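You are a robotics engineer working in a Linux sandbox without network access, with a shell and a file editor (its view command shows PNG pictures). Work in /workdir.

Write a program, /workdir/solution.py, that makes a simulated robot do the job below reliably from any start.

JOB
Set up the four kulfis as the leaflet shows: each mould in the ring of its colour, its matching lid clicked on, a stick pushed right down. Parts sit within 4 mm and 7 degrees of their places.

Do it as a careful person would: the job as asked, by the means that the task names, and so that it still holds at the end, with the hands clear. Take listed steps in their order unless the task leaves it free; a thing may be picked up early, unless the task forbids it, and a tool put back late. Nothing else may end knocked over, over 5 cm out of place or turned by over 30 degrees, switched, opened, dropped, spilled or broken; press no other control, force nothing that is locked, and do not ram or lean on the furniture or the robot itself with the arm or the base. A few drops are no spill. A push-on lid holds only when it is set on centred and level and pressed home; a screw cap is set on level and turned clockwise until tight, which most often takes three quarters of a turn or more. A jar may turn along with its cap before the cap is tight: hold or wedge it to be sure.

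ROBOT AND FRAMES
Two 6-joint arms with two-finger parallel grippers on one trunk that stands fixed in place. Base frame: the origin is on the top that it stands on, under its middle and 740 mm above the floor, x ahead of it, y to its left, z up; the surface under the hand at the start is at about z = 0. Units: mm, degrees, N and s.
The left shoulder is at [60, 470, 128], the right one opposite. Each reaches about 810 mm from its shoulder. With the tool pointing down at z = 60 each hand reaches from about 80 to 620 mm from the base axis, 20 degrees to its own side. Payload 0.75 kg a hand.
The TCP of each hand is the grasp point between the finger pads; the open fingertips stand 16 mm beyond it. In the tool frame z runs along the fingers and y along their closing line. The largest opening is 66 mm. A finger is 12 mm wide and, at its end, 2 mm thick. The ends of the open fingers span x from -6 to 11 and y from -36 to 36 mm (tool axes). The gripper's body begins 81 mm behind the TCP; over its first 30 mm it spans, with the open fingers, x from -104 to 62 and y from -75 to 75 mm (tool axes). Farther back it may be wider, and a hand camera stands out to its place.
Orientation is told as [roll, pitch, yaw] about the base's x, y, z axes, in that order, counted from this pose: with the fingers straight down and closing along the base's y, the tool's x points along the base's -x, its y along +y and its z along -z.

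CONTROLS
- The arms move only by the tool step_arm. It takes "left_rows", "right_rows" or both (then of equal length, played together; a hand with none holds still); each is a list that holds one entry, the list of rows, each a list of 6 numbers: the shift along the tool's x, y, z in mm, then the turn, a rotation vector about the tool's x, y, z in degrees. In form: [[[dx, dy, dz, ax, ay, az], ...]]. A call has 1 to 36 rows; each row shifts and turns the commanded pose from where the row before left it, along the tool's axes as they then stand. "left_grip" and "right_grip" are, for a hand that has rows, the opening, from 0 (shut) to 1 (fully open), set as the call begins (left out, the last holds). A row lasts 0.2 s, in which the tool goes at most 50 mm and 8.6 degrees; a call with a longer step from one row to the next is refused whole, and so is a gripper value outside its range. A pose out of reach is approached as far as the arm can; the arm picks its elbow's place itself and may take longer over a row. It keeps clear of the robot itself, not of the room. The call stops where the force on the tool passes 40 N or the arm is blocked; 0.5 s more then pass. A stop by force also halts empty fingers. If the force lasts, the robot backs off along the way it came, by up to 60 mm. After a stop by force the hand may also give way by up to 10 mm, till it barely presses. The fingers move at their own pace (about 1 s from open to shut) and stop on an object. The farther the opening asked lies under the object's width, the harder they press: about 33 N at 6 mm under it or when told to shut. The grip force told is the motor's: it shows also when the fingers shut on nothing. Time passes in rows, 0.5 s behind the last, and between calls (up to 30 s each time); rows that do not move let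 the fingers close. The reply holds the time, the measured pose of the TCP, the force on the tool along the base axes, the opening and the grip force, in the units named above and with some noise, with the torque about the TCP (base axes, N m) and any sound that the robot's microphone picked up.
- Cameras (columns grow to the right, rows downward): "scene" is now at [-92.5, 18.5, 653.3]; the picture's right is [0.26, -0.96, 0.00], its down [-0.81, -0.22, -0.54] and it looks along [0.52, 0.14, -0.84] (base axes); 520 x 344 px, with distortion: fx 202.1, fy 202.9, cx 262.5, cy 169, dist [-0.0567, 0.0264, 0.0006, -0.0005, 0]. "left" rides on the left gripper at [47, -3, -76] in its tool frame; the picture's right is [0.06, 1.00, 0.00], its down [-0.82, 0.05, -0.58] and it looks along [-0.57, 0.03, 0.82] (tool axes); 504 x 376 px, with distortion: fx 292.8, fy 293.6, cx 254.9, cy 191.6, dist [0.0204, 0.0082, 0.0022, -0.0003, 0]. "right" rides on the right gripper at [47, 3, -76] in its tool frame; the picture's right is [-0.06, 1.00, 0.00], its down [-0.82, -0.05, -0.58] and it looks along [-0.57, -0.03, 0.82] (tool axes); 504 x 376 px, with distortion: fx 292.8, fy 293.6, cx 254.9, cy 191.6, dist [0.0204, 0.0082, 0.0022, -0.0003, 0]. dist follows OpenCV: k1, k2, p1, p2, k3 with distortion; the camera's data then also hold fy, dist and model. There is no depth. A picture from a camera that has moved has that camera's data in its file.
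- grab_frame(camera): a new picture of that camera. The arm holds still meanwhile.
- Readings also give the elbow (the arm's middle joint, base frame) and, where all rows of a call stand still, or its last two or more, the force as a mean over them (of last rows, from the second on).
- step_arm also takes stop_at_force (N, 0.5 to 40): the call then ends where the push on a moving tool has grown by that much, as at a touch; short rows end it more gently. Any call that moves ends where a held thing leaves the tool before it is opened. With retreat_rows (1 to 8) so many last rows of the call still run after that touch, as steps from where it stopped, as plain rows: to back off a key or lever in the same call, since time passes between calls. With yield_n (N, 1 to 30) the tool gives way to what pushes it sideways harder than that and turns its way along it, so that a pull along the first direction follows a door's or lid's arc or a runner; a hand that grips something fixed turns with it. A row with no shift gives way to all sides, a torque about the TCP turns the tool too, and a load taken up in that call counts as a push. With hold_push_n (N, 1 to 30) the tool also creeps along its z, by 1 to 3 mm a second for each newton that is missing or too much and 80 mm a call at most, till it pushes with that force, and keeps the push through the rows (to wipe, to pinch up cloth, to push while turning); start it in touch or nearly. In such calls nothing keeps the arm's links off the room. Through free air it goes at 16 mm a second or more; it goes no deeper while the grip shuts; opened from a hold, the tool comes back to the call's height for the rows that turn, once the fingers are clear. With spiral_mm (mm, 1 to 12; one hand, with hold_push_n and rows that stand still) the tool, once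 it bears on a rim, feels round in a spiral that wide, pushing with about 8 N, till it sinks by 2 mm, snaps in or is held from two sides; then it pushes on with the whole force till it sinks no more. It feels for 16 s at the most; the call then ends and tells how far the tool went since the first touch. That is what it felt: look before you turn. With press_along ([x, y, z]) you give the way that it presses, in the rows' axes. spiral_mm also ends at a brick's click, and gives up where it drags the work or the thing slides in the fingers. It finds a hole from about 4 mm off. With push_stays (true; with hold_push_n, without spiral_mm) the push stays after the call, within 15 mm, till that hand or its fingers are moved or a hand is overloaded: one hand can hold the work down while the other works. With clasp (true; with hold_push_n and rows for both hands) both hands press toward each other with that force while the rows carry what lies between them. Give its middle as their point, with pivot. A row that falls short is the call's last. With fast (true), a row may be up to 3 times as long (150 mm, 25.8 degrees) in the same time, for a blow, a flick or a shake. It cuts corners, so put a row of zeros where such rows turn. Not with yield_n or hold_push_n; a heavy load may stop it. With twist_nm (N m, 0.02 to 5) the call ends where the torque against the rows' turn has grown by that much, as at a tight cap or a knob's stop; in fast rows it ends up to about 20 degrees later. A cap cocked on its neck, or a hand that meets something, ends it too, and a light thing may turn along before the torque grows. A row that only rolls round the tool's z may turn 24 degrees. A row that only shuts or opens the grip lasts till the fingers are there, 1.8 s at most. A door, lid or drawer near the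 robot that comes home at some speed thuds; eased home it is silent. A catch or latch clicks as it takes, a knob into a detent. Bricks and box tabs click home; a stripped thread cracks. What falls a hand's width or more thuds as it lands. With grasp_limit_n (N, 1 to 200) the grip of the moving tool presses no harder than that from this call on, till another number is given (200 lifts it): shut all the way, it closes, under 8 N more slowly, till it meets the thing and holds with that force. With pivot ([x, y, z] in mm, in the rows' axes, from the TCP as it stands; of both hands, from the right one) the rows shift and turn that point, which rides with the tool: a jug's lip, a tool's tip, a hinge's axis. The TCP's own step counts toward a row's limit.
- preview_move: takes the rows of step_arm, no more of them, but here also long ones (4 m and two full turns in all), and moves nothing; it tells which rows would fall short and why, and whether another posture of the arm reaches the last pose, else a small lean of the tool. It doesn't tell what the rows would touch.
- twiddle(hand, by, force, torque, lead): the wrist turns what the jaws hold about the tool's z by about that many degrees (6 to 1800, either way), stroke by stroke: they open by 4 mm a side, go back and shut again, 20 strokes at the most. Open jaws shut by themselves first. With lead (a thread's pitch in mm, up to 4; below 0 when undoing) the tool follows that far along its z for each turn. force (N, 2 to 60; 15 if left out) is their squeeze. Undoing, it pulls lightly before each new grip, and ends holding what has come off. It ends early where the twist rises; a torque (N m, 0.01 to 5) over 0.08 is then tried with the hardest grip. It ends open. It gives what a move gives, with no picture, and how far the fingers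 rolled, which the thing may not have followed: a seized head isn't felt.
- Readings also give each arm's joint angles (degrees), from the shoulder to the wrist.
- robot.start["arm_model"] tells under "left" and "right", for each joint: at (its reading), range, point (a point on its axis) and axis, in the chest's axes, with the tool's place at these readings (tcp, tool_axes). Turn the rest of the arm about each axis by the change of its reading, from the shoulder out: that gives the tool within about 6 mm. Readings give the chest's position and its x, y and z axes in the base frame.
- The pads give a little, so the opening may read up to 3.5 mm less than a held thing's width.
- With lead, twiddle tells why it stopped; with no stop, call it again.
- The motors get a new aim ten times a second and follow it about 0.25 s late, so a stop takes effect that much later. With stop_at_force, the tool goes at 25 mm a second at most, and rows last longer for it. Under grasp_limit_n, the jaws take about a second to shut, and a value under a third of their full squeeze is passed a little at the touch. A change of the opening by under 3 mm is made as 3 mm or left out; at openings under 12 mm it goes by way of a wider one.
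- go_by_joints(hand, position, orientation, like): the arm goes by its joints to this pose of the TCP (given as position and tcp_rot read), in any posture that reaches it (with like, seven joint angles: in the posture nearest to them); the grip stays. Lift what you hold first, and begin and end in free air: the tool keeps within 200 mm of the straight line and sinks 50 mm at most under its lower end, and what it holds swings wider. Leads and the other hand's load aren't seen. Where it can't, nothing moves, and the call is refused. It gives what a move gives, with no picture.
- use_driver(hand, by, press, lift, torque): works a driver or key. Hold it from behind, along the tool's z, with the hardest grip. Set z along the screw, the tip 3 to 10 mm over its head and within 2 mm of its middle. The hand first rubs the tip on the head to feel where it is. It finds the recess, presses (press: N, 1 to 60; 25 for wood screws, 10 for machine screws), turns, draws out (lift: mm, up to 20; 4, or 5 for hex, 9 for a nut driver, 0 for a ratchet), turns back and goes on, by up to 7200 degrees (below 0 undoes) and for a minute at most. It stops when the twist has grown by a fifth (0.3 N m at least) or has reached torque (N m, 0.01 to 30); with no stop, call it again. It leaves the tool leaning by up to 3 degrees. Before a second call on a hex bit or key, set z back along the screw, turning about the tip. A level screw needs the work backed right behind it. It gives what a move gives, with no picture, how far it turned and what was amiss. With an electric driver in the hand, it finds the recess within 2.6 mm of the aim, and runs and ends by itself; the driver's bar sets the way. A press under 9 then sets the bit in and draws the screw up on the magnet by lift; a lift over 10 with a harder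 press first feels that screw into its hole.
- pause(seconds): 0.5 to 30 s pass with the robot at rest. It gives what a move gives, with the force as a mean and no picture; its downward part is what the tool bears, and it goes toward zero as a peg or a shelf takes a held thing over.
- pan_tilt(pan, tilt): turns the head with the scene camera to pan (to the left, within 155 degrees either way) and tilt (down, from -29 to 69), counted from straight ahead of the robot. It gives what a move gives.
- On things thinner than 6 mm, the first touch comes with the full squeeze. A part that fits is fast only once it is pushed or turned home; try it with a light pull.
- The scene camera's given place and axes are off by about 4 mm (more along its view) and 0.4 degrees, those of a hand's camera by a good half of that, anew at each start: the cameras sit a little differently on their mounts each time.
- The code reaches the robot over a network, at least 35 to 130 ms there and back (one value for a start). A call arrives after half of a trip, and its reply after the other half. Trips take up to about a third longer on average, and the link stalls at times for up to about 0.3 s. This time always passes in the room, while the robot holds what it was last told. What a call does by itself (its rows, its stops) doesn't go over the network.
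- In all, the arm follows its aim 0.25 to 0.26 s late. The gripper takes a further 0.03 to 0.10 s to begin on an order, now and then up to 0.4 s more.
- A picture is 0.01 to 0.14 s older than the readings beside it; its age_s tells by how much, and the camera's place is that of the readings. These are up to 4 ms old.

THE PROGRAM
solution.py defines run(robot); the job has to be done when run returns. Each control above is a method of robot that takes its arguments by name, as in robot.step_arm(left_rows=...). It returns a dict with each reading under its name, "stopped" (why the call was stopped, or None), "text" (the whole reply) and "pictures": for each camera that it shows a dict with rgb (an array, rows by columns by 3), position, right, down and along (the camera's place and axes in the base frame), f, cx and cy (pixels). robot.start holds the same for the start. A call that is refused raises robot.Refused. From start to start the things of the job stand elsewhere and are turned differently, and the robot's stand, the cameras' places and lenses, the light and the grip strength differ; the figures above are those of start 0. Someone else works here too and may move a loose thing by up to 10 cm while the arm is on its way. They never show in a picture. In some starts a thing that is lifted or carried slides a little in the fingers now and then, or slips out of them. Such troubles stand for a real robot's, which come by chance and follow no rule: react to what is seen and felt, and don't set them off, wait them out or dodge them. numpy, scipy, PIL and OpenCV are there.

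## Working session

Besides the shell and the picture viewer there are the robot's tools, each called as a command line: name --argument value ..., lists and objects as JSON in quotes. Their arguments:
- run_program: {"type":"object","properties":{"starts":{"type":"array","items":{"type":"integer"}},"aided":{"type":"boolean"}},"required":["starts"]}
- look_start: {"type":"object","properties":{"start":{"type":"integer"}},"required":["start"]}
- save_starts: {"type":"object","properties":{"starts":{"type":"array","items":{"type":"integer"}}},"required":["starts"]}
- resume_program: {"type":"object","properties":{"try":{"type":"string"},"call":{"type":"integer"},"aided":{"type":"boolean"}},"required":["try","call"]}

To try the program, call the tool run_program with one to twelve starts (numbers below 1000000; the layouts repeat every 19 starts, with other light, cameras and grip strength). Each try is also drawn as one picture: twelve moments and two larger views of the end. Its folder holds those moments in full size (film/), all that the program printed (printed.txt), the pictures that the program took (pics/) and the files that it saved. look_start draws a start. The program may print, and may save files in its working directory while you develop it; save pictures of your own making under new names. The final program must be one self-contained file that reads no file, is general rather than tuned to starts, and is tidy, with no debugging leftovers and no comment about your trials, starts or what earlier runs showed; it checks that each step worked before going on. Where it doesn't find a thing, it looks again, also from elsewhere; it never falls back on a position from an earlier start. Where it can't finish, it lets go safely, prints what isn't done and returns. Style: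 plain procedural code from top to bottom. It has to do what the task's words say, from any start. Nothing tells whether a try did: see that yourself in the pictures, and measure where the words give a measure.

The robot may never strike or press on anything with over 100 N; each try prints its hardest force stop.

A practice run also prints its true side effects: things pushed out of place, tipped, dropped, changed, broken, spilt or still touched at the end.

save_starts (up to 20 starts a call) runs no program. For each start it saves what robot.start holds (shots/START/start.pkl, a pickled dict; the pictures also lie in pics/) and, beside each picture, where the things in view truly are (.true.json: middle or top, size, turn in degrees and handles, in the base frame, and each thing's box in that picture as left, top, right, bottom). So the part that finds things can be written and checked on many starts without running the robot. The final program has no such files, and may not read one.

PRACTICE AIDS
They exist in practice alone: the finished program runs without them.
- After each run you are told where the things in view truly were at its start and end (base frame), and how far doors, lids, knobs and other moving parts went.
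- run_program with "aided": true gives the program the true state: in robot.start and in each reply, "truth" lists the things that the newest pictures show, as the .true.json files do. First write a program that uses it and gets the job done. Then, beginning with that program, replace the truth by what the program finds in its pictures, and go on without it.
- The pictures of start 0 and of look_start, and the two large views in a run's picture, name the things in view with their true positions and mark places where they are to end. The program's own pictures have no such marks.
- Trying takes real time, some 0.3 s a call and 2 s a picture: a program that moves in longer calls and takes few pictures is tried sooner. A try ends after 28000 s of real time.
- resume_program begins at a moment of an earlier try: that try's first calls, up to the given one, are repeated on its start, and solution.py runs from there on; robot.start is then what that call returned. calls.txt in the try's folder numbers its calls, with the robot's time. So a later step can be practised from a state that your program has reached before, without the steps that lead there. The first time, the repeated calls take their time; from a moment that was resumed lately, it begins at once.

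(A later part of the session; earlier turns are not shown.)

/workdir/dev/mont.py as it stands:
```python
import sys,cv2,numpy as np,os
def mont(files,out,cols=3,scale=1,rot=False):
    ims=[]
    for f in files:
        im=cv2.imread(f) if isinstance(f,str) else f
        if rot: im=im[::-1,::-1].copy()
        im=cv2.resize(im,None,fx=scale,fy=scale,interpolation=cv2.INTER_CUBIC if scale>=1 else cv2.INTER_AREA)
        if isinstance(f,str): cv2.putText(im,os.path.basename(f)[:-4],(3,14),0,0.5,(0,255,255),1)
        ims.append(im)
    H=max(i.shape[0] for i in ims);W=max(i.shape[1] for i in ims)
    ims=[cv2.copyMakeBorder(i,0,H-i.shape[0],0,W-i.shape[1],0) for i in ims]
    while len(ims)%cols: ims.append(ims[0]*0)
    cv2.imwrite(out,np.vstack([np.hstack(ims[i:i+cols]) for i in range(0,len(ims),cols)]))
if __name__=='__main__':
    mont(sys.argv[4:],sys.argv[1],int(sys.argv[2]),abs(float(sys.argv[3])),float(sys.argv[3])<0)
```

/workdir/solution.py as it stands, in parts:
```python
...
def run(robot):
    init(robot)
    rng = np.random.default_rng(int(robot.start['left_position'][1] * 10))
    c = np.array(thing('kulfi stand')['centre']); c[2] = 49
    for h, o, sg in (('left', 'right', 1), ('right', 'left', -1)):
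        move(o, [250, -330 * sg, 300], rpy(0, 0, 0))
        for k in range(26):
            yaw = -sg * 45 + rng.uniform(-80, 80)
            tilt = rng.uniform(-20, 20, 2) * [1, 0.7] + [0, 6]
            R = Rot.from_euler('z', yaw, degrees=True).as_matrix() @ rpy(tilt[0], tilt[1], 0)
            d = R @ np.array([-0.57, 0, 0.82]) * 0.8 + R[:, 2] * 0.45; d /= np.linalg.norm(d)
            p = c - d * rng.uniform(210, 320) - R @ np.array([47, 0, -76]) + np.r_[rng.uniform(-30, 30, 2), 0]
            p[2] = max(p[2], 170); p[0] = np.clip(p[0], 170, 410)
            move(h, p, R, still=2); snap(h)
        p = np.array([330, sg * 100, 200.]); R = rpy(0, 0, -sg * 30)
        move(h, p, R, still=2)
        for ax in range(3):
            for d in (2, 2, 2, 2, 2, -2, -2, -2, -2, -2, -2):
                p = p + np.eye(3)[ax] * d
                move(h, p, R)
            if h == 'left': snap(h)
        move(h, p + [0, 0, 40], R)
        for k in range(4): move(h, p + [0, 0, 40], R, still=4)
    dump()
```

```bash
cd /workdir && cat > dev/kin.py <<'EOF'
import numpy as np
from scipy.spatial.transform import Rotation as Rot
DOWN = np.diag([-1.0, 1.0, -1.0])
def rpy(r, p, y): return Rot.from_euler('xyz', [r, p, y], degrees=True).as_matrix() @ DOWN
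def rz(a):
    c,s=np.cos(np.radians(a)),np.sin(np.radians(a)); return np.array([[c,-s,0],[s,c,0],[0,0,1.]])
def ry(a):
    c,s=np.cos(np.radians(a)),np.sin(np.radians(a)); return np.array([[c,0,s],[0,1.,0],[-s,0,c]])
SG={'left':-1,'right':1}
L1=np.hypot(300,60); BEND=np.degrees(np.arctan2(60,300)); L2=300.; L3=199.7
def sh(h): return np.array([60,-470.*SG[h],127.9])
def fk(h,q,full=False):
    s=SG[h]; A=rz(s*q[0]); e=sh(h)+A@ry(q[1]+BEND)[:,2]*L1
    B=A@ry(q[1]+q[2]); w=e+B[:,2]*L2
    C=B@rz(s*q[3]); R=C@ry(q[4])@rz(s*q[5]); p=w+R[:,2]*L3
    if full:
        return p,R,np.array([sh(h),sh(h),e,w,w,w]),np.array([s*A[:,2],A[:,1],A[:,1],s*B[:,2],C[:,1],s*R[:,2]])
    return p,R
def jac(h,q):
    p,R,P,A=fk(h,q,True)
    return np.vstack([np.cross(A,p-P).T,A.T])
def ik(h,p,R):
    s=SG[h]; w=p-R[:,2]*L3-sh(h); d=np.linalg.norm(w)
    if d>L1+L2-1: return None
    az=np.degrees(np.arctan2(w[1],w[0])); el=np.degrees(np.arctan2(np.hypot(w[0],w[1]),w[2]))
    a=np.degrees(np.arccos((L1*L1+d*d-L2*L2)/(2*L1*d))); b=np.degrees(np.arccos((d*d-L1*L1-L2*L2)/(2*L1*L2)))
    q2=el-a-BEND; q3=b+BEND
    M=(rz(az)@ry(q2+q3)).T@R
    return np.array([s*az,q2,q3,s*np.degrees(np.arctan2(M[1,2],M[0,2])),np.degrees(np.arccos(M[2,2])),s*np.degrees(np.arctan2(M[2,1],-M[2,0]))])
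def qread(r,h): return np.delete(np.array(r[h+'_joint angles']),2)
def pread(r,h): return np.array(r[h+'_position']),rpy(*r[h+'_tcp_rot'])
EOF
python3 - <<'EOF'
import sys; sys.path.insert(0,'/workdir/dev')
from kin import *
import pickle
np.set_printoptions(precision=2,suppress=True,linewidth=150)
for s in (13,2):
    L=pickle.load(open(f'/workdir/runs/004_start{s}/log.pkl','rb'))
    for h in ('left','right'):
        E=[];C=[]
        for e in L:
            if e['kind']=='move' and e['h']==h:
                p,R=pread(e['r'],h); P,Q=fk(h,qread(e['r'],h))
                E.append(np.r_[R.T@(P-p),Rot.from_matrix(R.T@Q).as_rotvec(degrees=True)])
            if e['kind']=='snap' and e['cam']==h:
                p,R=pread(e['r'],h); c=e['pic']
                C.append(np.r_[R.T@(c['position']-p),R.T@c['right'],R.T@c['along'],c['f'],c['cx'],c['cy'],c['age_s']])
        print(s,h,np.mean(E,0),np.std(E,0)); print(np.mean(C,0),np.std(C,0))
L=pickle.load(open(f'/workdir/runs/004_start13/log.pkl','rb'))
for e in L[1:14]:
    if e['kind']=='move':
        h=e['h'];r=e['r']; qc=ik(h,*e['cmd']); q=qread(r,h)
        if qc is None: continue
        print(h,q,qc-q, jac(h,q).T@np.r_[np.array(r.get(h+'_mean force',r[h+'_force']))/1000,r[h+'_wrist_torque']])
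for e in L:
    if e['kind']=='move' and e['h']=='left' and 66<e['r']['time']<100:
        r=e['r'];h='left'; q=ik(h,*pread(r,h)); print(e['cmd'][0],q, jac(h,q).T@np.r_[np.array(r.get(h+'_mean force',r[h+'_force']))/1000,r[h+'_wrist_torque']])
EOF
```

```text
13 left [-0.3   0.    0.18  0.    0.04  0.04] [0.27 0.3  0.31 0.04 0.05 0.04]
[ 47.24  -3.43 -75.84   0.06   1.    -0.    -0.57   0.04   0.82 292.8  254.9  191.6    0.03] [0.48 0.22 0.24 0.   0.   0.   0.   0.   0.   0.   0.   0.   0.01]
13 right [-0.25 -0.03  0.09  0.    0.05 -0.04] [0.21 0.29 0.3  0.05 0.05 0.05]
[ 46.79   2.81 -74.47  -0.06   1.    -0.    -0.57  -0.03   0.82 292.8  254.9  191.6    0.03] [0.27 0.35 0.14 0.   0.   0.   0.   0.   0.   0.   0.   0.   0.01]
2 left [-0.29  0.01  0.3  -0.01  0.04  0.05] [0.24 0.32 0.32 0.05 0.06 0.05]
[ 46.82  -3.36 -75.92   0.06   1.     0.    -0.57   0.03   0.82 292.8  254.9  191.6    0.03] [0.46 0.25 0.21 0.   0.   0.   0.   0.   0.   0.   0.   0.   0.01]
2 right [ 0.11  0.21  0.27  0.01  0.04 -0.05] [0.34 0.26 0.27 0.05 0.05 0.05]
[ 46.63   2.75 -74.5   -0.06   1.     0.    -0.57  -0.04   0.82 292.8  254.9  191.6    0.03] [0.25 0.27 0.34 0.   0.   0.   0.   0.   0.   0.   0.   0.   0.01]
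right [ 36.7 -21.7  97.7   0.1 103.7  36.9] [-0.32 -0.06  0.38 -0.1  -0.02 -0.52] [ 0.02 -0.19 -1.05  0.07 -0.56  0.05]
left [47.6 11.5 83.2 -2.6 78.1 24.3] [-0.32  0.49  0.47 -0.2  -0.24 -0.29] [ 0.08 -0.57 -0.55  0.07 -0.12  0.04]
left [ 55.8  37.2  46.4 -15.1 107.1  -5. ] [ 0.14  0.33 -0.49 -0.1   0.07 -0.37] [-0.29  0.5   1.21  0.05  0.94  0.02]
left [ 37.4  22.7  56.9   2.7 105.7 -83. ] [-0.17 -1.12  0.57 -0.07 -0.63 -0.49] [ 0.05  0.63  0.46 -0.01  0.02  0.03]
left [ 43.2  20.4  56.3  -4.  106.   -2.5] [ 0.29 -0.59 -0.12 -0.17  0.01  0.09] [-0.06  0.56  0.73 -0.05  0.37 -0.02]
left [ 55.2  43.6  28.9 -10.9 125.2  29.2] [ 0.47  2.52 -3.86 -0.39  2.45  1.28] [-0.38  0.66  1.12 -0.02  0.95 -0.05]
[330. 100. 200.] [45.08 21.92 82.28 12.53 71.65 19.92] [ 0.29  0.3   1.12  0.    0.7  -0.03]
[332. 100. 200.] [45.11 22.09 81.99 12.52 71.76 19.98] [ 0.39  0.17  1.21  0.    0.83 -0.02]
[334. 100. 200.] [45.06 22.45 81.42 12.55 72.09 19.89] [0.36 0.36 1.21 0.05 0.78 0.04]
[336. 100. 200.] [45.06 22.57 81.26 12.54 72.13 19.9 ] [0.43 0.3  1.47 0.02 0.96 0.01]
[338. 100. 200.] [44.82 22.81 80.92 12.54 72.26 19.78] [ 0.18 -0.13  0.98  0.02  0.81  0.05]
[340. 100. 200.] [44.6  23.1  80.3  12.57 72.72 19.65] [-0.2  -0.08  0.85 -0.13  0.66  0.05]
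[338. 100. 200.] [44.61 23.07 80.32 12.54 72.63 19.65] [0.25 0.31 0.43 0.06 0.2  0.02]
[336. 100. 200.] [44.61 23.1  80.28 12.53 72.65 19.65] [ 0.11 -0.26 -0.1   0.1   0.03  0.04]
[334. 100. 200.] [44.61 23.12 80.27 12.53 72.62 19.75] [-0.2  -0.17 -0.42 -0.03 -0.22 -0.04]
[332. 100. 200.] [44.65 23.13 80.73 12.49 72.25 19.82] [-0.44 -0.35 -1.05 -0.07 -0.65 -0.05]
[330. 100. 200.] [44.88 23.13 80.81 12.48 72.13 20.04] [-0.2  -0.42 -0.99 -0.02 -0.52 -0.08]
[328. 100. 200.] [44.98 23.08 81.45 12.51 71.82 20.16] [-0.61  0.35 -0.84 -0.2  -0.79  0.01]
[328. 102. 200.] [45.04 22.88 82.01 12.51 71.67 20.19] [-0.45 -0.07 -1.41 -0.09 -1.04  0.  ]
[328. 104. 200.] [45.04 22.61 82.45 12.52 71.5  20.15] [ 0.03  0.04 -0.96  0.13 -0.71  0.05]
[328. 106. 200.] [45.05 22.21 83.04 12.53 71.32 20.12] [ 0.18 -0.09 -1.39  0.23 -0.97  0.05]
[328. 108. 200.] [45.05 21.88 83.73 12.57 70.98 19.94] [ 0.09 -0.01 -1.29  0.11 -0.93 -0.02]
[328. 110. 200.] [45.05 21.56 84.09 12.58 70.96 19.83] [-0.28  0.36 -1.15 -0.01 -1.01  0.04]
[328. 108. 200.] [45.04 21.55 84.12 12.58 70.95 19.81] [-0.    0.29 -0.3   0.03 -0.35 -0.01]
[328. 106. 200.] [45.02 21.58 83.91 12.61 71.24 19.75] [-0.28  0.62  0.83 -0.25  0.31 -0.02]
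[328. 104. 200.] [45.02 21.57 83.73 12.62 71.2  19.73] [ 0.27  0.4   0.87 -0.03  0.44 -0.05]
[328. 102. 200.] [45.05 21.55 83.16 12.56 71.46 19.94] [-0.    0.35  0.95 -0.16  0.55 -0.05]
[328. 100. 200.] [45.02 21.54 82.49 12.6  71.76 20.07] [ 0.38  0.63  1.34 -0.01  0.69 -0.04]
[328.  98. 200.] [45.11 21.8  82.05 12.58 71.89 20.3 ] [-0.2   0.15  0.97 -0.19  0.61 -0.04]
[328.  98. 202.] [45.09 21.92 81.79 12.65 72.24 20.23] [ 0.12  0.16  1.1  -0.09  0.73 -0.03]
[328.  98. 204.] [45.13 21.97 81.4  12.61 72.54 20.45] [-0.15  0.78  1.46 -0.21  0.7  -0.  ]
[328.  98. 206.] [45.14 21.96 81.24 12.54 72.85 20.44] [-0.51  0.03  0.83 -0.29  0.62 -0.03]
[328.  98. 208.] [45.13 21.96 81.15 12.57 73.04 20.46] [-0.26  0.4   0.61 -0.18  0.25 -0.03]
[328.  98. 210.] [45.14 21.92 80.98 12.54 73.47 20.47] [ 0.07  0.36  0.81 -0.06  0.44 -0.04]
[328.  98. 208.] [45.13 21.9  81.   12.57 73.26 20.42] [-0.26  0.3   0.06 -0.08 -0.08 -0.02]
[328.  98. 206.] [45.16 21.87 81.09 12.55 72.87 20.46] [-0.2  -0.07 -0.34 -0.06 -0.21 -0.01]
[328.  98. 204.] [45.15 21.91 81.01 12.58 72.68 20.41] [-0.18  0.24  0.3  -0.08  0.12  0.  ]
[328.  98. 202.] [45.18 21.91 81.02 12.53 72.56 20.53] [-0.01 -0.42  0.17  0.02  0.36 -0.01]
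[328.  98. 200.] [45.15 22.02 80.96 12.57 72.3  20.43] [-0.01 -0.4  -0.07  0.01  0.16 -0.02]
[328.  98. 198.] [45.13 22.17 80.99 12.6  71.89 20.42] [ 0.15 -0.41 -0.47  0.08 -0.12 -0.01]
[328.  98. 238.] [44.99 21.32 77.54 12.38 78.19 20.76] [-0.2   0.8   0.28 -0.1  -0.19 -0.01]
[328.  98. 238.] [44.95 21.26 77.46 12.37 78.32 20.85] [ 0.03  0.82  0.41 -0.02 -0.1  -0.03]
[328.  98. 238.] [44.95 21.18 77.47 12.33 78.3  20.85] [ 0.06  0.8   0.42 -0.05 -0.08 -0.03]
[328.  98. 238.] [44.93 21.19 77.35 12.33 78.4  20.85] [ 0.06  0.72  0.33 -0.04 -0.13 -0.03]
[328.  98. 238.] [44.94 21.19 77.28 12.29 78.39 20.86] [ 0.03  0.51  0.16  0.01 -0.16 -0.03]
```

```bash
cd /workdir && python3 - <<'EOF'
import sys; sys.path.insert(0,'/workdir/dev')
from kin import *
import pickle,json,cv2
np.set_printoptions(precision=2,suppress=True,linewidth=170)
def proj(c,P):
    d=np.asarray(P,float)-c['position']; x=d@c['right']/(d@c['along']); y=d@c['down']/(d@c['along'])
    k1,k2,p1,p2,k3=c['dist']; r=x*x+y*y; g=1+k1*r+k2*r*r
    return np.stack([c['f']*(x*g+2*p1*x*y+p2*(r+2*x*x))+c['cx'],c['fy']*(y*g+p1*(r+2*y*y)+2*p2*x*y)+c['cy']],-1)
tiles=[]
for s in range(19):
    d=pickle.load(open(f'shots/{s}/start.pkl','rb'))
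    out=[s]
    for h in ('left','right'):
        p,R=pread(d,h); c=d['pictures'][h]
        out+=[R.T@(c['position']-p),c['f'],c['cx'],c['cy'],c['dist'][0]]
    c=d['pictures']['scene']; out+=[c['f'],c['cx'],c['cy'],c['rgb'].shape]
    print(*out)
ims=[]
for s in range(12):
    d=pickle.load(open(f'shots/{s}/start.pkl','rb'))
    for h in ('left','right'):
        ims.append(d['pictures'][h]['rgb'][:,:,::-1].copy())
from mont import mont
mont(ims,'v/a.png',6,0.6)
EOF
```

```text
0 [ 46.85  -2.01 -76.1 ] 292.8 254.9 191.6 0.0204 [ 47.39   2.39 -74.47] 292.8 254.9 191.6 0.0204 202.1 262.5 169.0 (344, 520, 3)
1 [ 47.18  -3.51 -75.62] 292.8 254.9 191.6 0.0204 [ 46.84   3.25 -74.59] 292.8 254.9 191.6 0.0204 256.0 262.5 169.0 (344, 520, 3)
2 [ 47.74  -3.18 -76.12] 292.8 254.9 191.6 0.0204 [ 46.82   3.02 -74.62] 292.8 254.9 191.6 0.0204 249.3 262.5 169.0 (344, 520, 3)
3 [ 47.77  -2.99 -75.98] 292.8 254.9 191.6 0.0204 [ 46.32   3.34 -74.82] 292.8 254.9 191.6 0.0204 248.7 262.5 169.0 (344, 520, 3)
4 [ 46.48  -2.48 -75.98] 292.8 254.9 191.6 0.0204 [ 47.4    2.67 -74.78] 292.8 254.9 191.6 0.0204 207.0 262.5 169.0 (344, 520, 3)
5 [ 47.33  -3.17 -75.92] 292.8 254.9 191.6 0.0204 [ 46.63   2.89 -74.8 ] 292.8 254.9 191.6 0.0204 230.2 262.5 169.0 (344, 520, 3)
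6 [ 46.43  -2.6  -75.72] 292.8 254.9 191.6 0.0204 [ 47.27   2.35 -74.6 ] 292.8 254.9 191.6 0.0204 215.4 262.5 169.0 (344, 520, 3)
7 [ 46.34  -2.98 -76.13] 292.8 254.9 191.6 0.0204 [ 47.53   2.73 -74.48] 292.8 254.9 191.6 0.0204 204.4 262.5 169.0 (344, 520, 3)
8 [ 46.44  -2.95 -75.91] 292.8 254.9 191.6 0.0204 [ 47.18   2.83 -74.78] 292.8 254.9 191.6 0.0204 249.0 262.5 169.0 (344, 520, 3)
9 [ 47.28  -2.18 -76.06] 292.8 254.9 191.6 0.0204 [ 46.5    2.72 -74.78] 292.8 254.9 191.6 0.0204 207.9 262.5 169.0 (344, 520, 3)
10 [ 46.24  -2.69 -76.02] 292.8 254.9 191.6 0.0204 [ 47.45   2.92 -74.53] 292.8 254.9 191.6 0.0204 221.4 262.5 169.0 (344, 520, 3)
11 [ 47.64  -2.22 -75.69] 292.8 254.9 191.6 0.0204 [ 46.61   2.24 -74.49] 292.8 254.9 191.6 0.0204 276.3 262.5 169.0 (344, 520, 3)
12 [ 46.53  -3.16 -75.93] 292.8 254.9 191.6 0.0204 [ 46.97   2.87 -74.87] 292.8 254.9 191.6 0.0204 269.4 262.5 169.0 (344, 520, 3)
13 [ 47.85  -3.27 -75.9 ] 292.8 254.9 191.6 0.0204 [ 46.71   3.18 -74.21] 292.8 254.9 191.6 0.0204 256.5 262.5 169.0 (344, 520, 3)
14 [ 47.83  -3.43 -76.  ] 292.8 254.9 191.6 0.0204 [ 46.42   3.07 -74.32] 292.8 254.9 191.6 0.0204 225.1 262.5 169.0 (344, 520, 3)
15 [ 47.61  -2.8  -75.73] 292.8 254.9 191.6 0.0204 [ 46.79   2.77 -74.98] 292.8 254.9 191.6 0.0204 270.5 262.5 169.0 (344, 520, 3)
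16 [ 46.78  -3.77 -75.88] 292.8 254.9 191.6 0.0204 [ 46.92   3.27 -74.61] 292.8 254.9 191.6 0.0204 269.7 262.5 169.0 (344, 520, 3)
17 [ 46.22  -2.25 -75.84] 292.8 254.9 191.6 0.0204 [ 47.21   2.61 -74.3 ] 292.8 254.9 191.6 0.0204 225.7 262.5 169.0 (344, 520, 3)
18 [ 46.24  -2.29 -75.81] 292.8 254.9 191.6 0.0204 [ 47.04   2.53 -74.84] 292.8 254.9 191.6 0.0204 205.4 262.5 169.0 (344, 520, 3)
```

View /workdir/v/a.png

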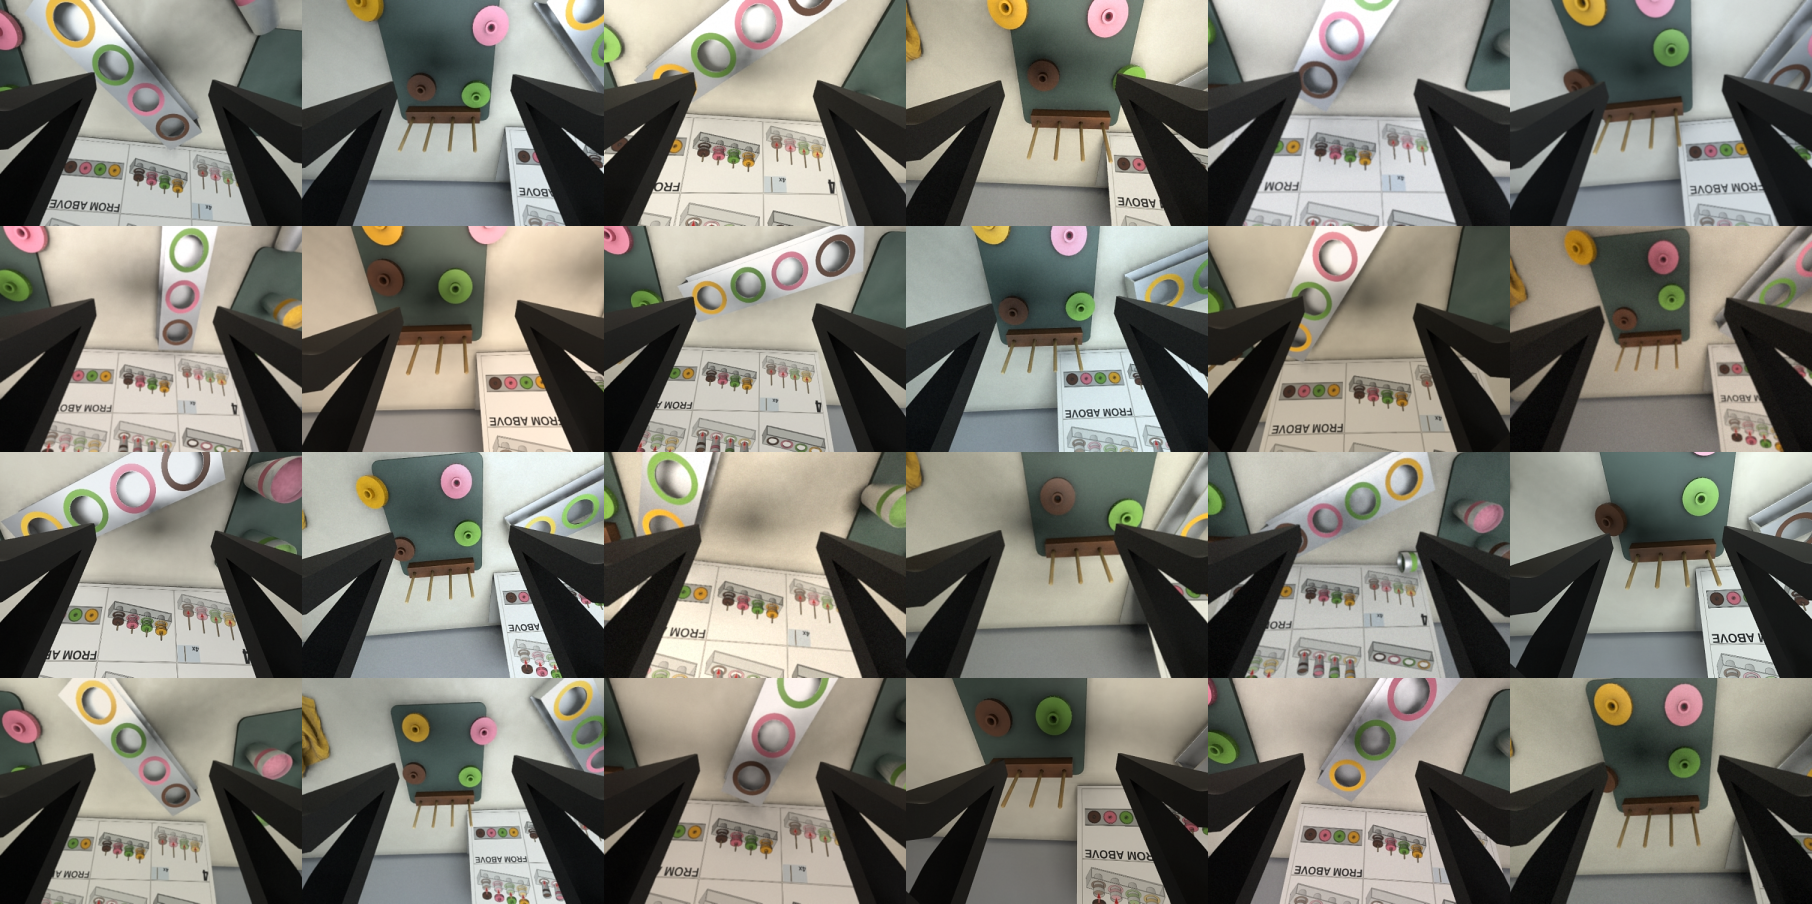

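```bash
cd /workdir && cat > dev/vis0.py <<'EOF'
import numpy as np, cv2
from scipy.spatial.transform import Rotation as Rot
from scipy.ndimage import map_coordinates
def project(c,P):
    d=(np.asarray(P,float)-c['p'])@c['R']; z=np.maximum(d[...,2],1.0); x=d[...,0]/z; y=d[...,1]/z
    k1,k2,p1,p2,k3=c['dist']; r=np.minimum(x*x+y*y,4); g=1+k1*r+k2*r*r
    return np.stack([c['f']*(x*g+2*p1*x*y+p2*(r+2*x*x))+c['cx'],c['fy']*(y*g+p1*(r+2*y*y)+2*p2*x*y)+c['cy']],-1)
def cam(pic):
    c=dict(pic); c['p']=np.array(pic['position'],float)
    c['R']=Rot.from_matrix(np.array([pic['right'],pic['down'],pic['along']]).T).as_matrix()
    return c
def white(rgb):
    a=rgb.reshape(-1,3).astype(float)+2; l=a.min(1); k=(l>np.percentile(l,55))&(a.max(1)<250)
    w=np.exp(np.median(np.log(a[k]/a[k][:,1:2]),0)); return w
def chroma(rgb,w):
    a=np.log((cv2.GaussianBlur(rgb.astype(np.float32),(0,0),0.6)/w+6))
    return np.dstack([a[...,0]-a[...,1],a[...,2]-a[...,1],a[...,1]]).astype(np.float32)
def sample(img,uv):
    s=uv.shape[:-1]; m=uv.reshape(-1,2).astype(np.float32); n=len(m); m=np.resize(m,((n+999)//1000*1000,2)).reshape(-1,1000,2)
    o=cv2.remap(img,m,None,cv2.INTER_LINEAR,borderMode=cv2.BORDER_REPLICATE)
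    return o.reshape((-1,)+img.shape[2:])[:n].reshape(s+img.shape[2:])
def circle(c,r,n=48):
    t=np.arange(n)*2*np.pi/n; u=np.c_[np.cos(t),np.sin(t),0*t]
    return np.asarray(c)+r*u,u
def edge_fine(img,uv,nrm,w=4):
    s=np.arange(-w,w+0.01,0.5); pr=sample(img,uv[:,None]+nrm[:,None]*s[None,:,None])
    a=pr[:,:3].mean(1); b=pr[:,-3:].mean(1); d=b-a; n2=(d*d).sum(1)
    f=((pr-a[:,None])*d[:,None]).sum(2)/np.maximum(n2,1e-6)[:,None]
    off=(0.5-np.clip(f,0,1)).sum(1)*0.5
    return off,np.sqrt(n2),a,b
EOF
cat > dev/fit_stand0.py <<'EOF'
import sys; sys.path.insert(0,'/workdir/dev')
from kin import *; from vis0 import *
import pickle
from scipy.optimize import least_squares
np.set_printoptions(precision=2,suppress=True,linewidth=170)
NAMES=['yellow','green','pink','brown']
def masks(ch):
    u,v,l=ch[...,0],ch[...,1],ch[...,2]
    return [(u>0.08)&(v<-0.45)&(l>4.3),(u<-0.12)&(v<-0.3),(u>0.2)&(v>0.08),(u>0.15)&(v<0.03)&(v>-0.4)&(l<5.0)&(l>3.6)]
def moved(c,x):
    d=dict(c); d['p']=c['p']+x[:3]; d['R']=Rot.from_rotvec(x[3:6],degrees=True).as_matrix()@c['R']; return d
def fit(pic,st,G=(70,29,20.5),free=False,w=None):
    c=cam(pic); rgb=pic['rgb']; w=white(rgb) if w is None else w; ch=chroma(rgb,w); M=[m.astype(np.float32) for m in masks(ch)]
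    A=rz(st['yaw']); o=np.array(st['centre'][:2]+[49.])
    def pts(G,k,r): 
        P,u=circle([(k-1.5)*G[0],0,0],r,60); return o+P@A.T,u@A.T
    best=None
    B=[cv2.GaussianBlur(m,(0,0),2) for m in M]
    U=[project(c,pts(G,k,25)[0][::3]) for k in range(4)];V=[project(c,pts(G,k,10)[0][::3]) for k in range(4)]
    g=np.stack(np.meshgrid(np.arange(-48,49,2),np.arange(-48,49,2)),-1).reshape(-1,1,2)
    sc=sum(sample(B[k],U[k][None]+g).mean(1)-sample(B[k],V[k][None]+g).mean(1) for k in range(4))
    sh=g[sc.argmax(),0]
    x=np.r_[0,0,0,np.degrees(c['R']@np.array([sh[1],-sh[0],0])/c['f'])*0.8,G]
    dark=cv2.dilate((rgb.max(2)<0.3*np.percentile(rgb.max(2),85)).astype(np.uint8),np.ones((9,9))).astype(np.float32)
    img=rgb.astype(np.float32)
    spec=[(k,j) for k in range(4) for j in (1,2)]
    def allp(x): return np.vstack([pts(x[6:],k,x[6+j])[0] for k,j in spec])
    UU=np.vstack([pts(G,k,1)[1]*(1 if j==1 else -1) for k,j in spec]); K=np.repeat([k for k,j in spec],60)
    for it,W in enumerate((12,10,6,4,0,0,0)):
        cc=moved(c,x); P=allp(x); uv=project(cc,P); t=project(cc,P+np.cross(UU,[0,0,1])*0.1)-uv; n=t[:,::-1]*[1,-1]; n/=np.linalg.norm(n,axis=1)[:,None]
        n*=np.sign((n*(project(cc,P+UU*0.1)-uv)).sum(1))[:,None]
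        ok=(uv[:,0]>5)&(uv[:,0]<498)&(uv[:,1]>5)&(uv[:,1]<370)
        s=np.arange(-max(W,3),max(W,3)+1.)
        pr=np.zeros((len(uv),len(s)))
        for k in range(4): pr[K==k]=sample(cv2.GaussianBlur(M[k],(0,0),1),uv[K==k][:,None]+n[K==k][:,None]*s[None,:,None])
        gr=pr[:,:-2]-pr[:,2:]; off=s[1:-1][gr.argmax(1)]; ok&=gr.max(1)>0.35
        if W==0:
            off,con,a,b=edge_fine(img,uv,n,3); ok&=(con>25)&(sample(dark,uv)<0.1)
        if ok.sum()<60: return None
        tgt=uv+n*off[:,None]
        def res(y):
            return np.r_[((project(moved(c,y),allp(y))-tgt)*n).sum(1)[ok],y[:3]/30,y[3:6]/5,(y[6:]-G)*([100,100,100] if not(free and W==0) else [100,0.01,0.01])]
        r=least_squares(res,x,loss='cauchy',f_scale=1.5 if W else 0.3); x=r.x
    e=res(x)[:ok.sum()]
    cov=np.linalg.inv(r.jac.T@r.jac)*0.3**2
    return dict(cam=moved(c,x),x=x,n=ok.sum(),mad=np.median(abs(e)),uv=project(moved(c,x),allp(x)),ok=ok,sd=np.sqrt(np.diag(cov))[:6],K=K,ch=ch,cov=cov[:6,:6],w=w)
if __name__=='__main__':
    from mont import mont
    ims=[]
    for s in (13,2):
        L=pickle.load(open(f'/workdir/runs/004_start{s}/log.pkl','rb'))
        st=[t for t in L[0]['r']['truth'] if t['name']=='kulfi stand'][0]
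        for e in L:
            if e['kind']=='snap':
                f=fit(e['pic'],st,free=True)
                if f is None: continue
                print(s,e['cam'],f['x'],f['n'],round(f['mad'],2),f['sd'],f['w'])
                im=e['pic']['rgb'][:,:,::-1].copy()
                for u,k in zip(f['uv'],f['ok']):
                    if k: cv2.circle(im,tuple(np.round(u).astype(int)),0,(0,0,255),-1)
                ims.append(im)
    mont(ims[::8][:9],'/workdir/v/a.png',3,1)
EOF
python3 dev/fit_stand0.py | awk 'NR%2==1'
```

```text
13 left [ 0.47  0.5  -1.81  1.36 -0.17  0.63 70.   29.09 21.22] 381 0.09 [0.57 0.29 0.29 0.07 0.16 0.03] [1.05 1.   0.91]
13 left [-3.44  1.55 -0.66  2.21 -0.68  1.16 70.   28.93 21.1 ] 305 0.13 [2.1  0.51 0.39 0.12 0.45 0.04] [1.05 1.   0.88]
13 left [ 0.13 -0.56 -0.91  1.31 -0.65  1.45 70.   29.08 21.19] 402 0.09 [0.75 0.38 0.4  0.08 0.18 0.04] [1.05 1.   0.9 ]
13 left [ 0.97  1.43  0.94  1.6   0.02  1.52 70.   28.98 21.33] 307 0.09 [1.63 0.46 0.21 0.1  0.36 0.02] [1.05 1.   0.89]
13 left [-3.41  1.87 -0.03  2.29 -0.91  1.02 70.   28.93 21.08] 239 0.17 [2.31 0.52 0.52 0.13 0.56 0.05] [1.05 1.   0.88]
13 left [-2.03  1.77 -1.92  1.14 -0.43  1.57 70.   29.08 21.11] 355 0.1 [0.77 0.34 0.34 0.08 0.19 0.03] [1.05 1.   0.91]
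13 left [-3.77  1.21 -2.85  1.97  0.03  1.16 70.   28.99 21.14] 338 0.16 [1.05 0.33 0.12 0.08 0.28 0.02] [1.05 1.   0.89]
13 left [ 1.55 -1.6  -1.82  1.74 -0.49  0.42 70.   29.1  21.28] 350 0.08 [0.37 0.16 0.22 0.04 0.12 0.03] [1.05 1.   0.89]
13 left [-2.32  0.32  0.13  1.66  0.96 -0.25 70.   29.08 21.16] 471 0.11 [0.2  0.06 0.19 0.04 0.08 0.02] [1.05 1.   0.88]
13 left [-2.43 -0.46 -0.22  1.49  0.49 -0.26 70.   29.09 21.26] 257 0.11 [0.3  0.12 0.15 0.05 0.13 0.02] [1.05 1.   0.91]
13 left [ 0.75  2.89  1.6   1.84  0.56  0.25 70.   29.15 21.18] 369 0.14 [0.19 0.07 0.13 0.04 0.09 0.02] [1.05 1.   0.89]
13 left [-0.98 -2.94 -1.22  1.98  0.38 -0.01 70.   29.06 21.13] 336 0.13 [0.65 0.18 0.23 0.05 0.19 0.02] [1.05 1.   0.89]
13 left [-2.19  0.85 -0.43  1.55  1.09 -0.4  70.   29.1  21.14] 437 0.11 [0.18 0.06 0.19 0.04 0.08 0.02] [1.05 1.   0.88]
13 left [-0.3   1.97 -0.36  1.52 -0.1   0.13 70.   29.15 21.26] 277 0.09 [0.28 0.15 0.17 0.04 0.11 0.03] [1.05 1.   0.88]
13 left [-0.3   1.94 -0.78  1.51 -0.08  0.14 70.   29.15 21.25] 290 0.08 [0.32 0.16 0.18 0.05 0.12 0.03] [1.05 1.   0.89]
13 right [ 3.97  4.18 -8.87 -1.68 -2.2   0.63 70.   29.04 21.27] 174 0.1 [1.17 1.56 1.05 0.26 0.24 0.16] [1.07 1.   0.88]
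13 right [ 7.59 11.53 -5.94 -2.11 -2.09  0.35 70.   29.22 20.76] 290 0.19 [1.83 1.08 1.6  0.21 0.28 0.17] [1.07 1.   0.88]
13 right [ 3.14 16.06  1.6  -2.36 -2.18  0.37 70.   29.54 20.27] 420 0.22 [1.67 0.6  2.24 0.2  0.25 0.13] [1.07 1.   0.88]
13 right [ 6.25  5.5  -9.   -1.54 -1.58 -0.26 70.   29.   21.27] 211 0.14 [1.63 1.58 1.11 0.21 0.3  0.16] [1.07 1.   0.88]
13 right [ 4.56 11.42 -7.12 -1.99 -1.89 -0.26 70.   28.99 21.51] 151 0.08 [1.89 1.57 2.33 0.31 0.36 0.14] [1.07 1.   0.88]
13 right [ 4.01  8.79 -8.16 -2.55 -1.2  -0.29 70.   28.82 20.9 ] 116 0.11 [1.64 2.45 1.03 0.42 0.37 0.29] [1.07 1.   0.87]
13 right [ 3.46  3.31  3.37 -1.97 -1.04 -0.07 70.   29.84 22.24] 81 0.05 [6.47 6.42 9.3  0.49 0.73 1.35] [1.07 1.   0.88]
13 right [ 8.35 11.19 -2.6  -2.38 -1.52  0.41 70.   29.64 20.21] 446 0.2 [1.56 0.5  2.04 0.17 0.23 0.12] [1.07 1.   0.88]
13 right [ 6.49 14.34 -0.05 -2.8  -1.17  0.46 70.   29.46 20.53] 407 0.18 [1.08 0.55 1.9  0.17 0.19 0.08] [1.07 1.   0.87]
13 right [ 2.6  11.05 12.29 -3.57 -1.66  0.22 70.   29.18 20.43] 97 0.09 [ 4.    2.35 10.7   0.92  0.76  0.21] [1.07 1.   0.87]
13 right [ 8.99 11.64  1.27 -1.89 -1.72  0.9  70.   29.25 20.48] 457 0.23 [0.95 0.3  1.06 0.1  0.17 0.09] [1.07 1.   0.88]
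13 right [ 3.29  5.64 -9.26 -2.19 -1.3   0.84 70.   29.3  20.92] 304 0.11 [0.89 0.22 0.98 0.1  0.14 0.08] [1.07 1.   0.87]
2 left [ 5.28 -2.45 -5.01  0.6   1.23 -1.97 70.   28.93 21.33] 296 0.09 [0.61 0.9  0.27 0.24 0.15 0.02] [1.   1.   0.98]
2 left [ 4.64  9.17 -4.27 -0.03  1.08 -2.45 70.   28.95 21.21] 407 0.12 [0.68 0.85 0.43 0.2  0.15 0.03] [1.   1.   0.99]
2 left [ 5.99 -2.2  -3.38  0.6   0.83 -2.02 70.   29.04 21.35] 321 0.14 [0.43 0.47 0.41 0.16 0.11 0.04] [1.   1.   0.98]
2 left [ 2.49 -1.11 -3.14 -0.1   0.59 -2.42 70.   28.89 21.19] 336 0.15 [0.31 0.51 0.28 0.16 0.1  0.03] [1.   1.   0.98]
2 left [ 4.59 -1.7  -3.21 -0.69  0.14 -2.18 70.   29.02 21.21] 349 0.16 [0.32 0.37 0.32 0.12 0.08 0.04] [1.   1.   0.98]
2 left [ 3.01 -2.42 -3.07  0.57  0.58 -1.97 70.   28.97 21.26] 289 0.11 [0.45 0.44 0.3  0.14 0.13 0.05] [1.   1.   0.98]
2 left [ 2.8   2.47 -3.37  0.14 -0.04 -2.02 70.   28.99 21.35] 284 0.14 [0.41 0.58 0.41 0.2  0.13 0.04] [1.   1.   0.98]
2 left [ 5.35 -0.35 -2.5   0.26  0.43 -2.11 70.   29.06 21.25] 346 0.14 [0.27 0.36 0.25 0.13 0.08 0.03] [1.   1.   0.98]
2 left [ 5.8  -0.24 -3.75  0.9   0.63 -2.01 70.   28.99 21.17] 379 0.13 [0.62 0.85 0.43 0.2  0.14 0.03] [1.   1.   0.98]
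2 left [-0.77 -2.65 -5.84 -0.62  0.64 -2.5  70.   28.97 20.83] 334 0.12 [0.71 0.87 0.76 0.17 0.16 0.09] [1.   1.   0.98]
2 left [ 6.2  -0.88 -4.    0.86  0.5  -2.01 70.   28.97 21.18] 357 0.13 [0.6  0.84 0.4  0.21 0.14 0.03] [1.   1.   0.98]
2 left [ 2.46  4.21 -3.73  0.2   0.59 -2.26 70.   28.96 21.36] 241 0.12 [0.9  1.27 0.27 0.33 0.23 0.04] [1.   1.   0.99]
2 left [ 0.82 -4.38 -6.18  0.84  1.19 -2.46 70.   28.7  21.24] 311 0.17 [0.88 1.31 0.46 0.33 0.21 0.04] [1.   1.   0.98]
2 left [ 3.54  0.98 -2.44  0.16  0.17 -2.06 70.   29.04 21.21] 231 0.11 [0.34 0.32 0.32 0.13 0.1  0.06] [1.   1.   0.99]
2 right [-1.62  9.98 -3.78  0.23  0.14 -3.69 70.   28.88 21.2 ] 429 0.12 [0.59 0.74 0.4  0.17 0.12 0.03] [0.97 1.   1.  ]
2 right [-3.98  9.53 -7.41  1.42 -0.79 -3.5  70.   28.95 21.2 ] 294 0.1 [1.23 1.26 0.93 0.24 0.23 0.11] [0.97 1.   0.99]
2 right [-6.59  7.24 -4.68  0.92  0.34 -3.8  70.   28.94 20.96] 472 0.13 [0.49 0.54 0.46 0.14 0.1  0.04] [0.97 1.   0.99]
2 right [-3.88  9.17 -3.8   0.74 -0.09 -3.84 70.   29.01 21.12] 340 0.12 [0.39 0.59 0.44 0.16 0.09 0.03] [0.97 1.   0.99]
2 right [-0.34 10.   -2.42  1.13  0.75 -3.86 70.   29.   21.14] 355 0.11 [0.71 0.92 0.61 0.19 0.14 0.06] [0.97 1.   0.99]
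2 right [-2.27  8.1  -3.37  0.43  0.22 -3.81 70.   28.88 21.33] 422 0.12 [0.52 0.64 0.33 0.17 0.12 0.03] [0.97 1.   0.99]
2 right [ 2.05  9.91 -1.29  0.62  1.38 -3.77 70.   28.88 21.18] 472 0.14 [0.72 1.02 0.57 0.21 0.14 0.04] [0.97 1.   0.99]
2 right [ 2.25  6.96 -1.51  0.56  1.7  -3.73 70.   28.94 21.22] 430 0.11 [0.84 1.09 0.45 0.23 0.17 0.03] [0.97 1.   0.99]
2 right [ 3.    7.97  1.46  1.72  2.14 -3.52 70.   29.03 21.13] 212 0.08 [0.74 1.01 0.65 0.22 0.17 0.11] [0.97 1.   0.99]
2 right [ 1.3   9.84 -4.41  1.12  0.57 -3.62 70.   28.91 21.14] 480 0.11 [0.78 1.15 0.65 0.21 0.14 0.05] [0.97 1.   0.99]
2 right [ 1.4   8.24 -1.09  1.29  1.91 -3.61 70.   29.   21.01] 325 0.08 [0.91 0.83 0.66 0.17 0.15 0.09] [0.97 1.   0.99]
2 right [-2.   10.39 -2.68  1.27  1.32 -3.8  70.   29.1  20.76] 448 0.15 [0.51 0.59 0.6  0.14 0.09 0.07] [0.97 1.   0.99]
2 right [ 0.64 10.02 -0.26  1.49  1.33 -3.75 70.   29.05 21.  ] 406 0.11 [0.44 0.54 0.51 0.13 0.11 0.05] [0.97 1.   0.99]
```

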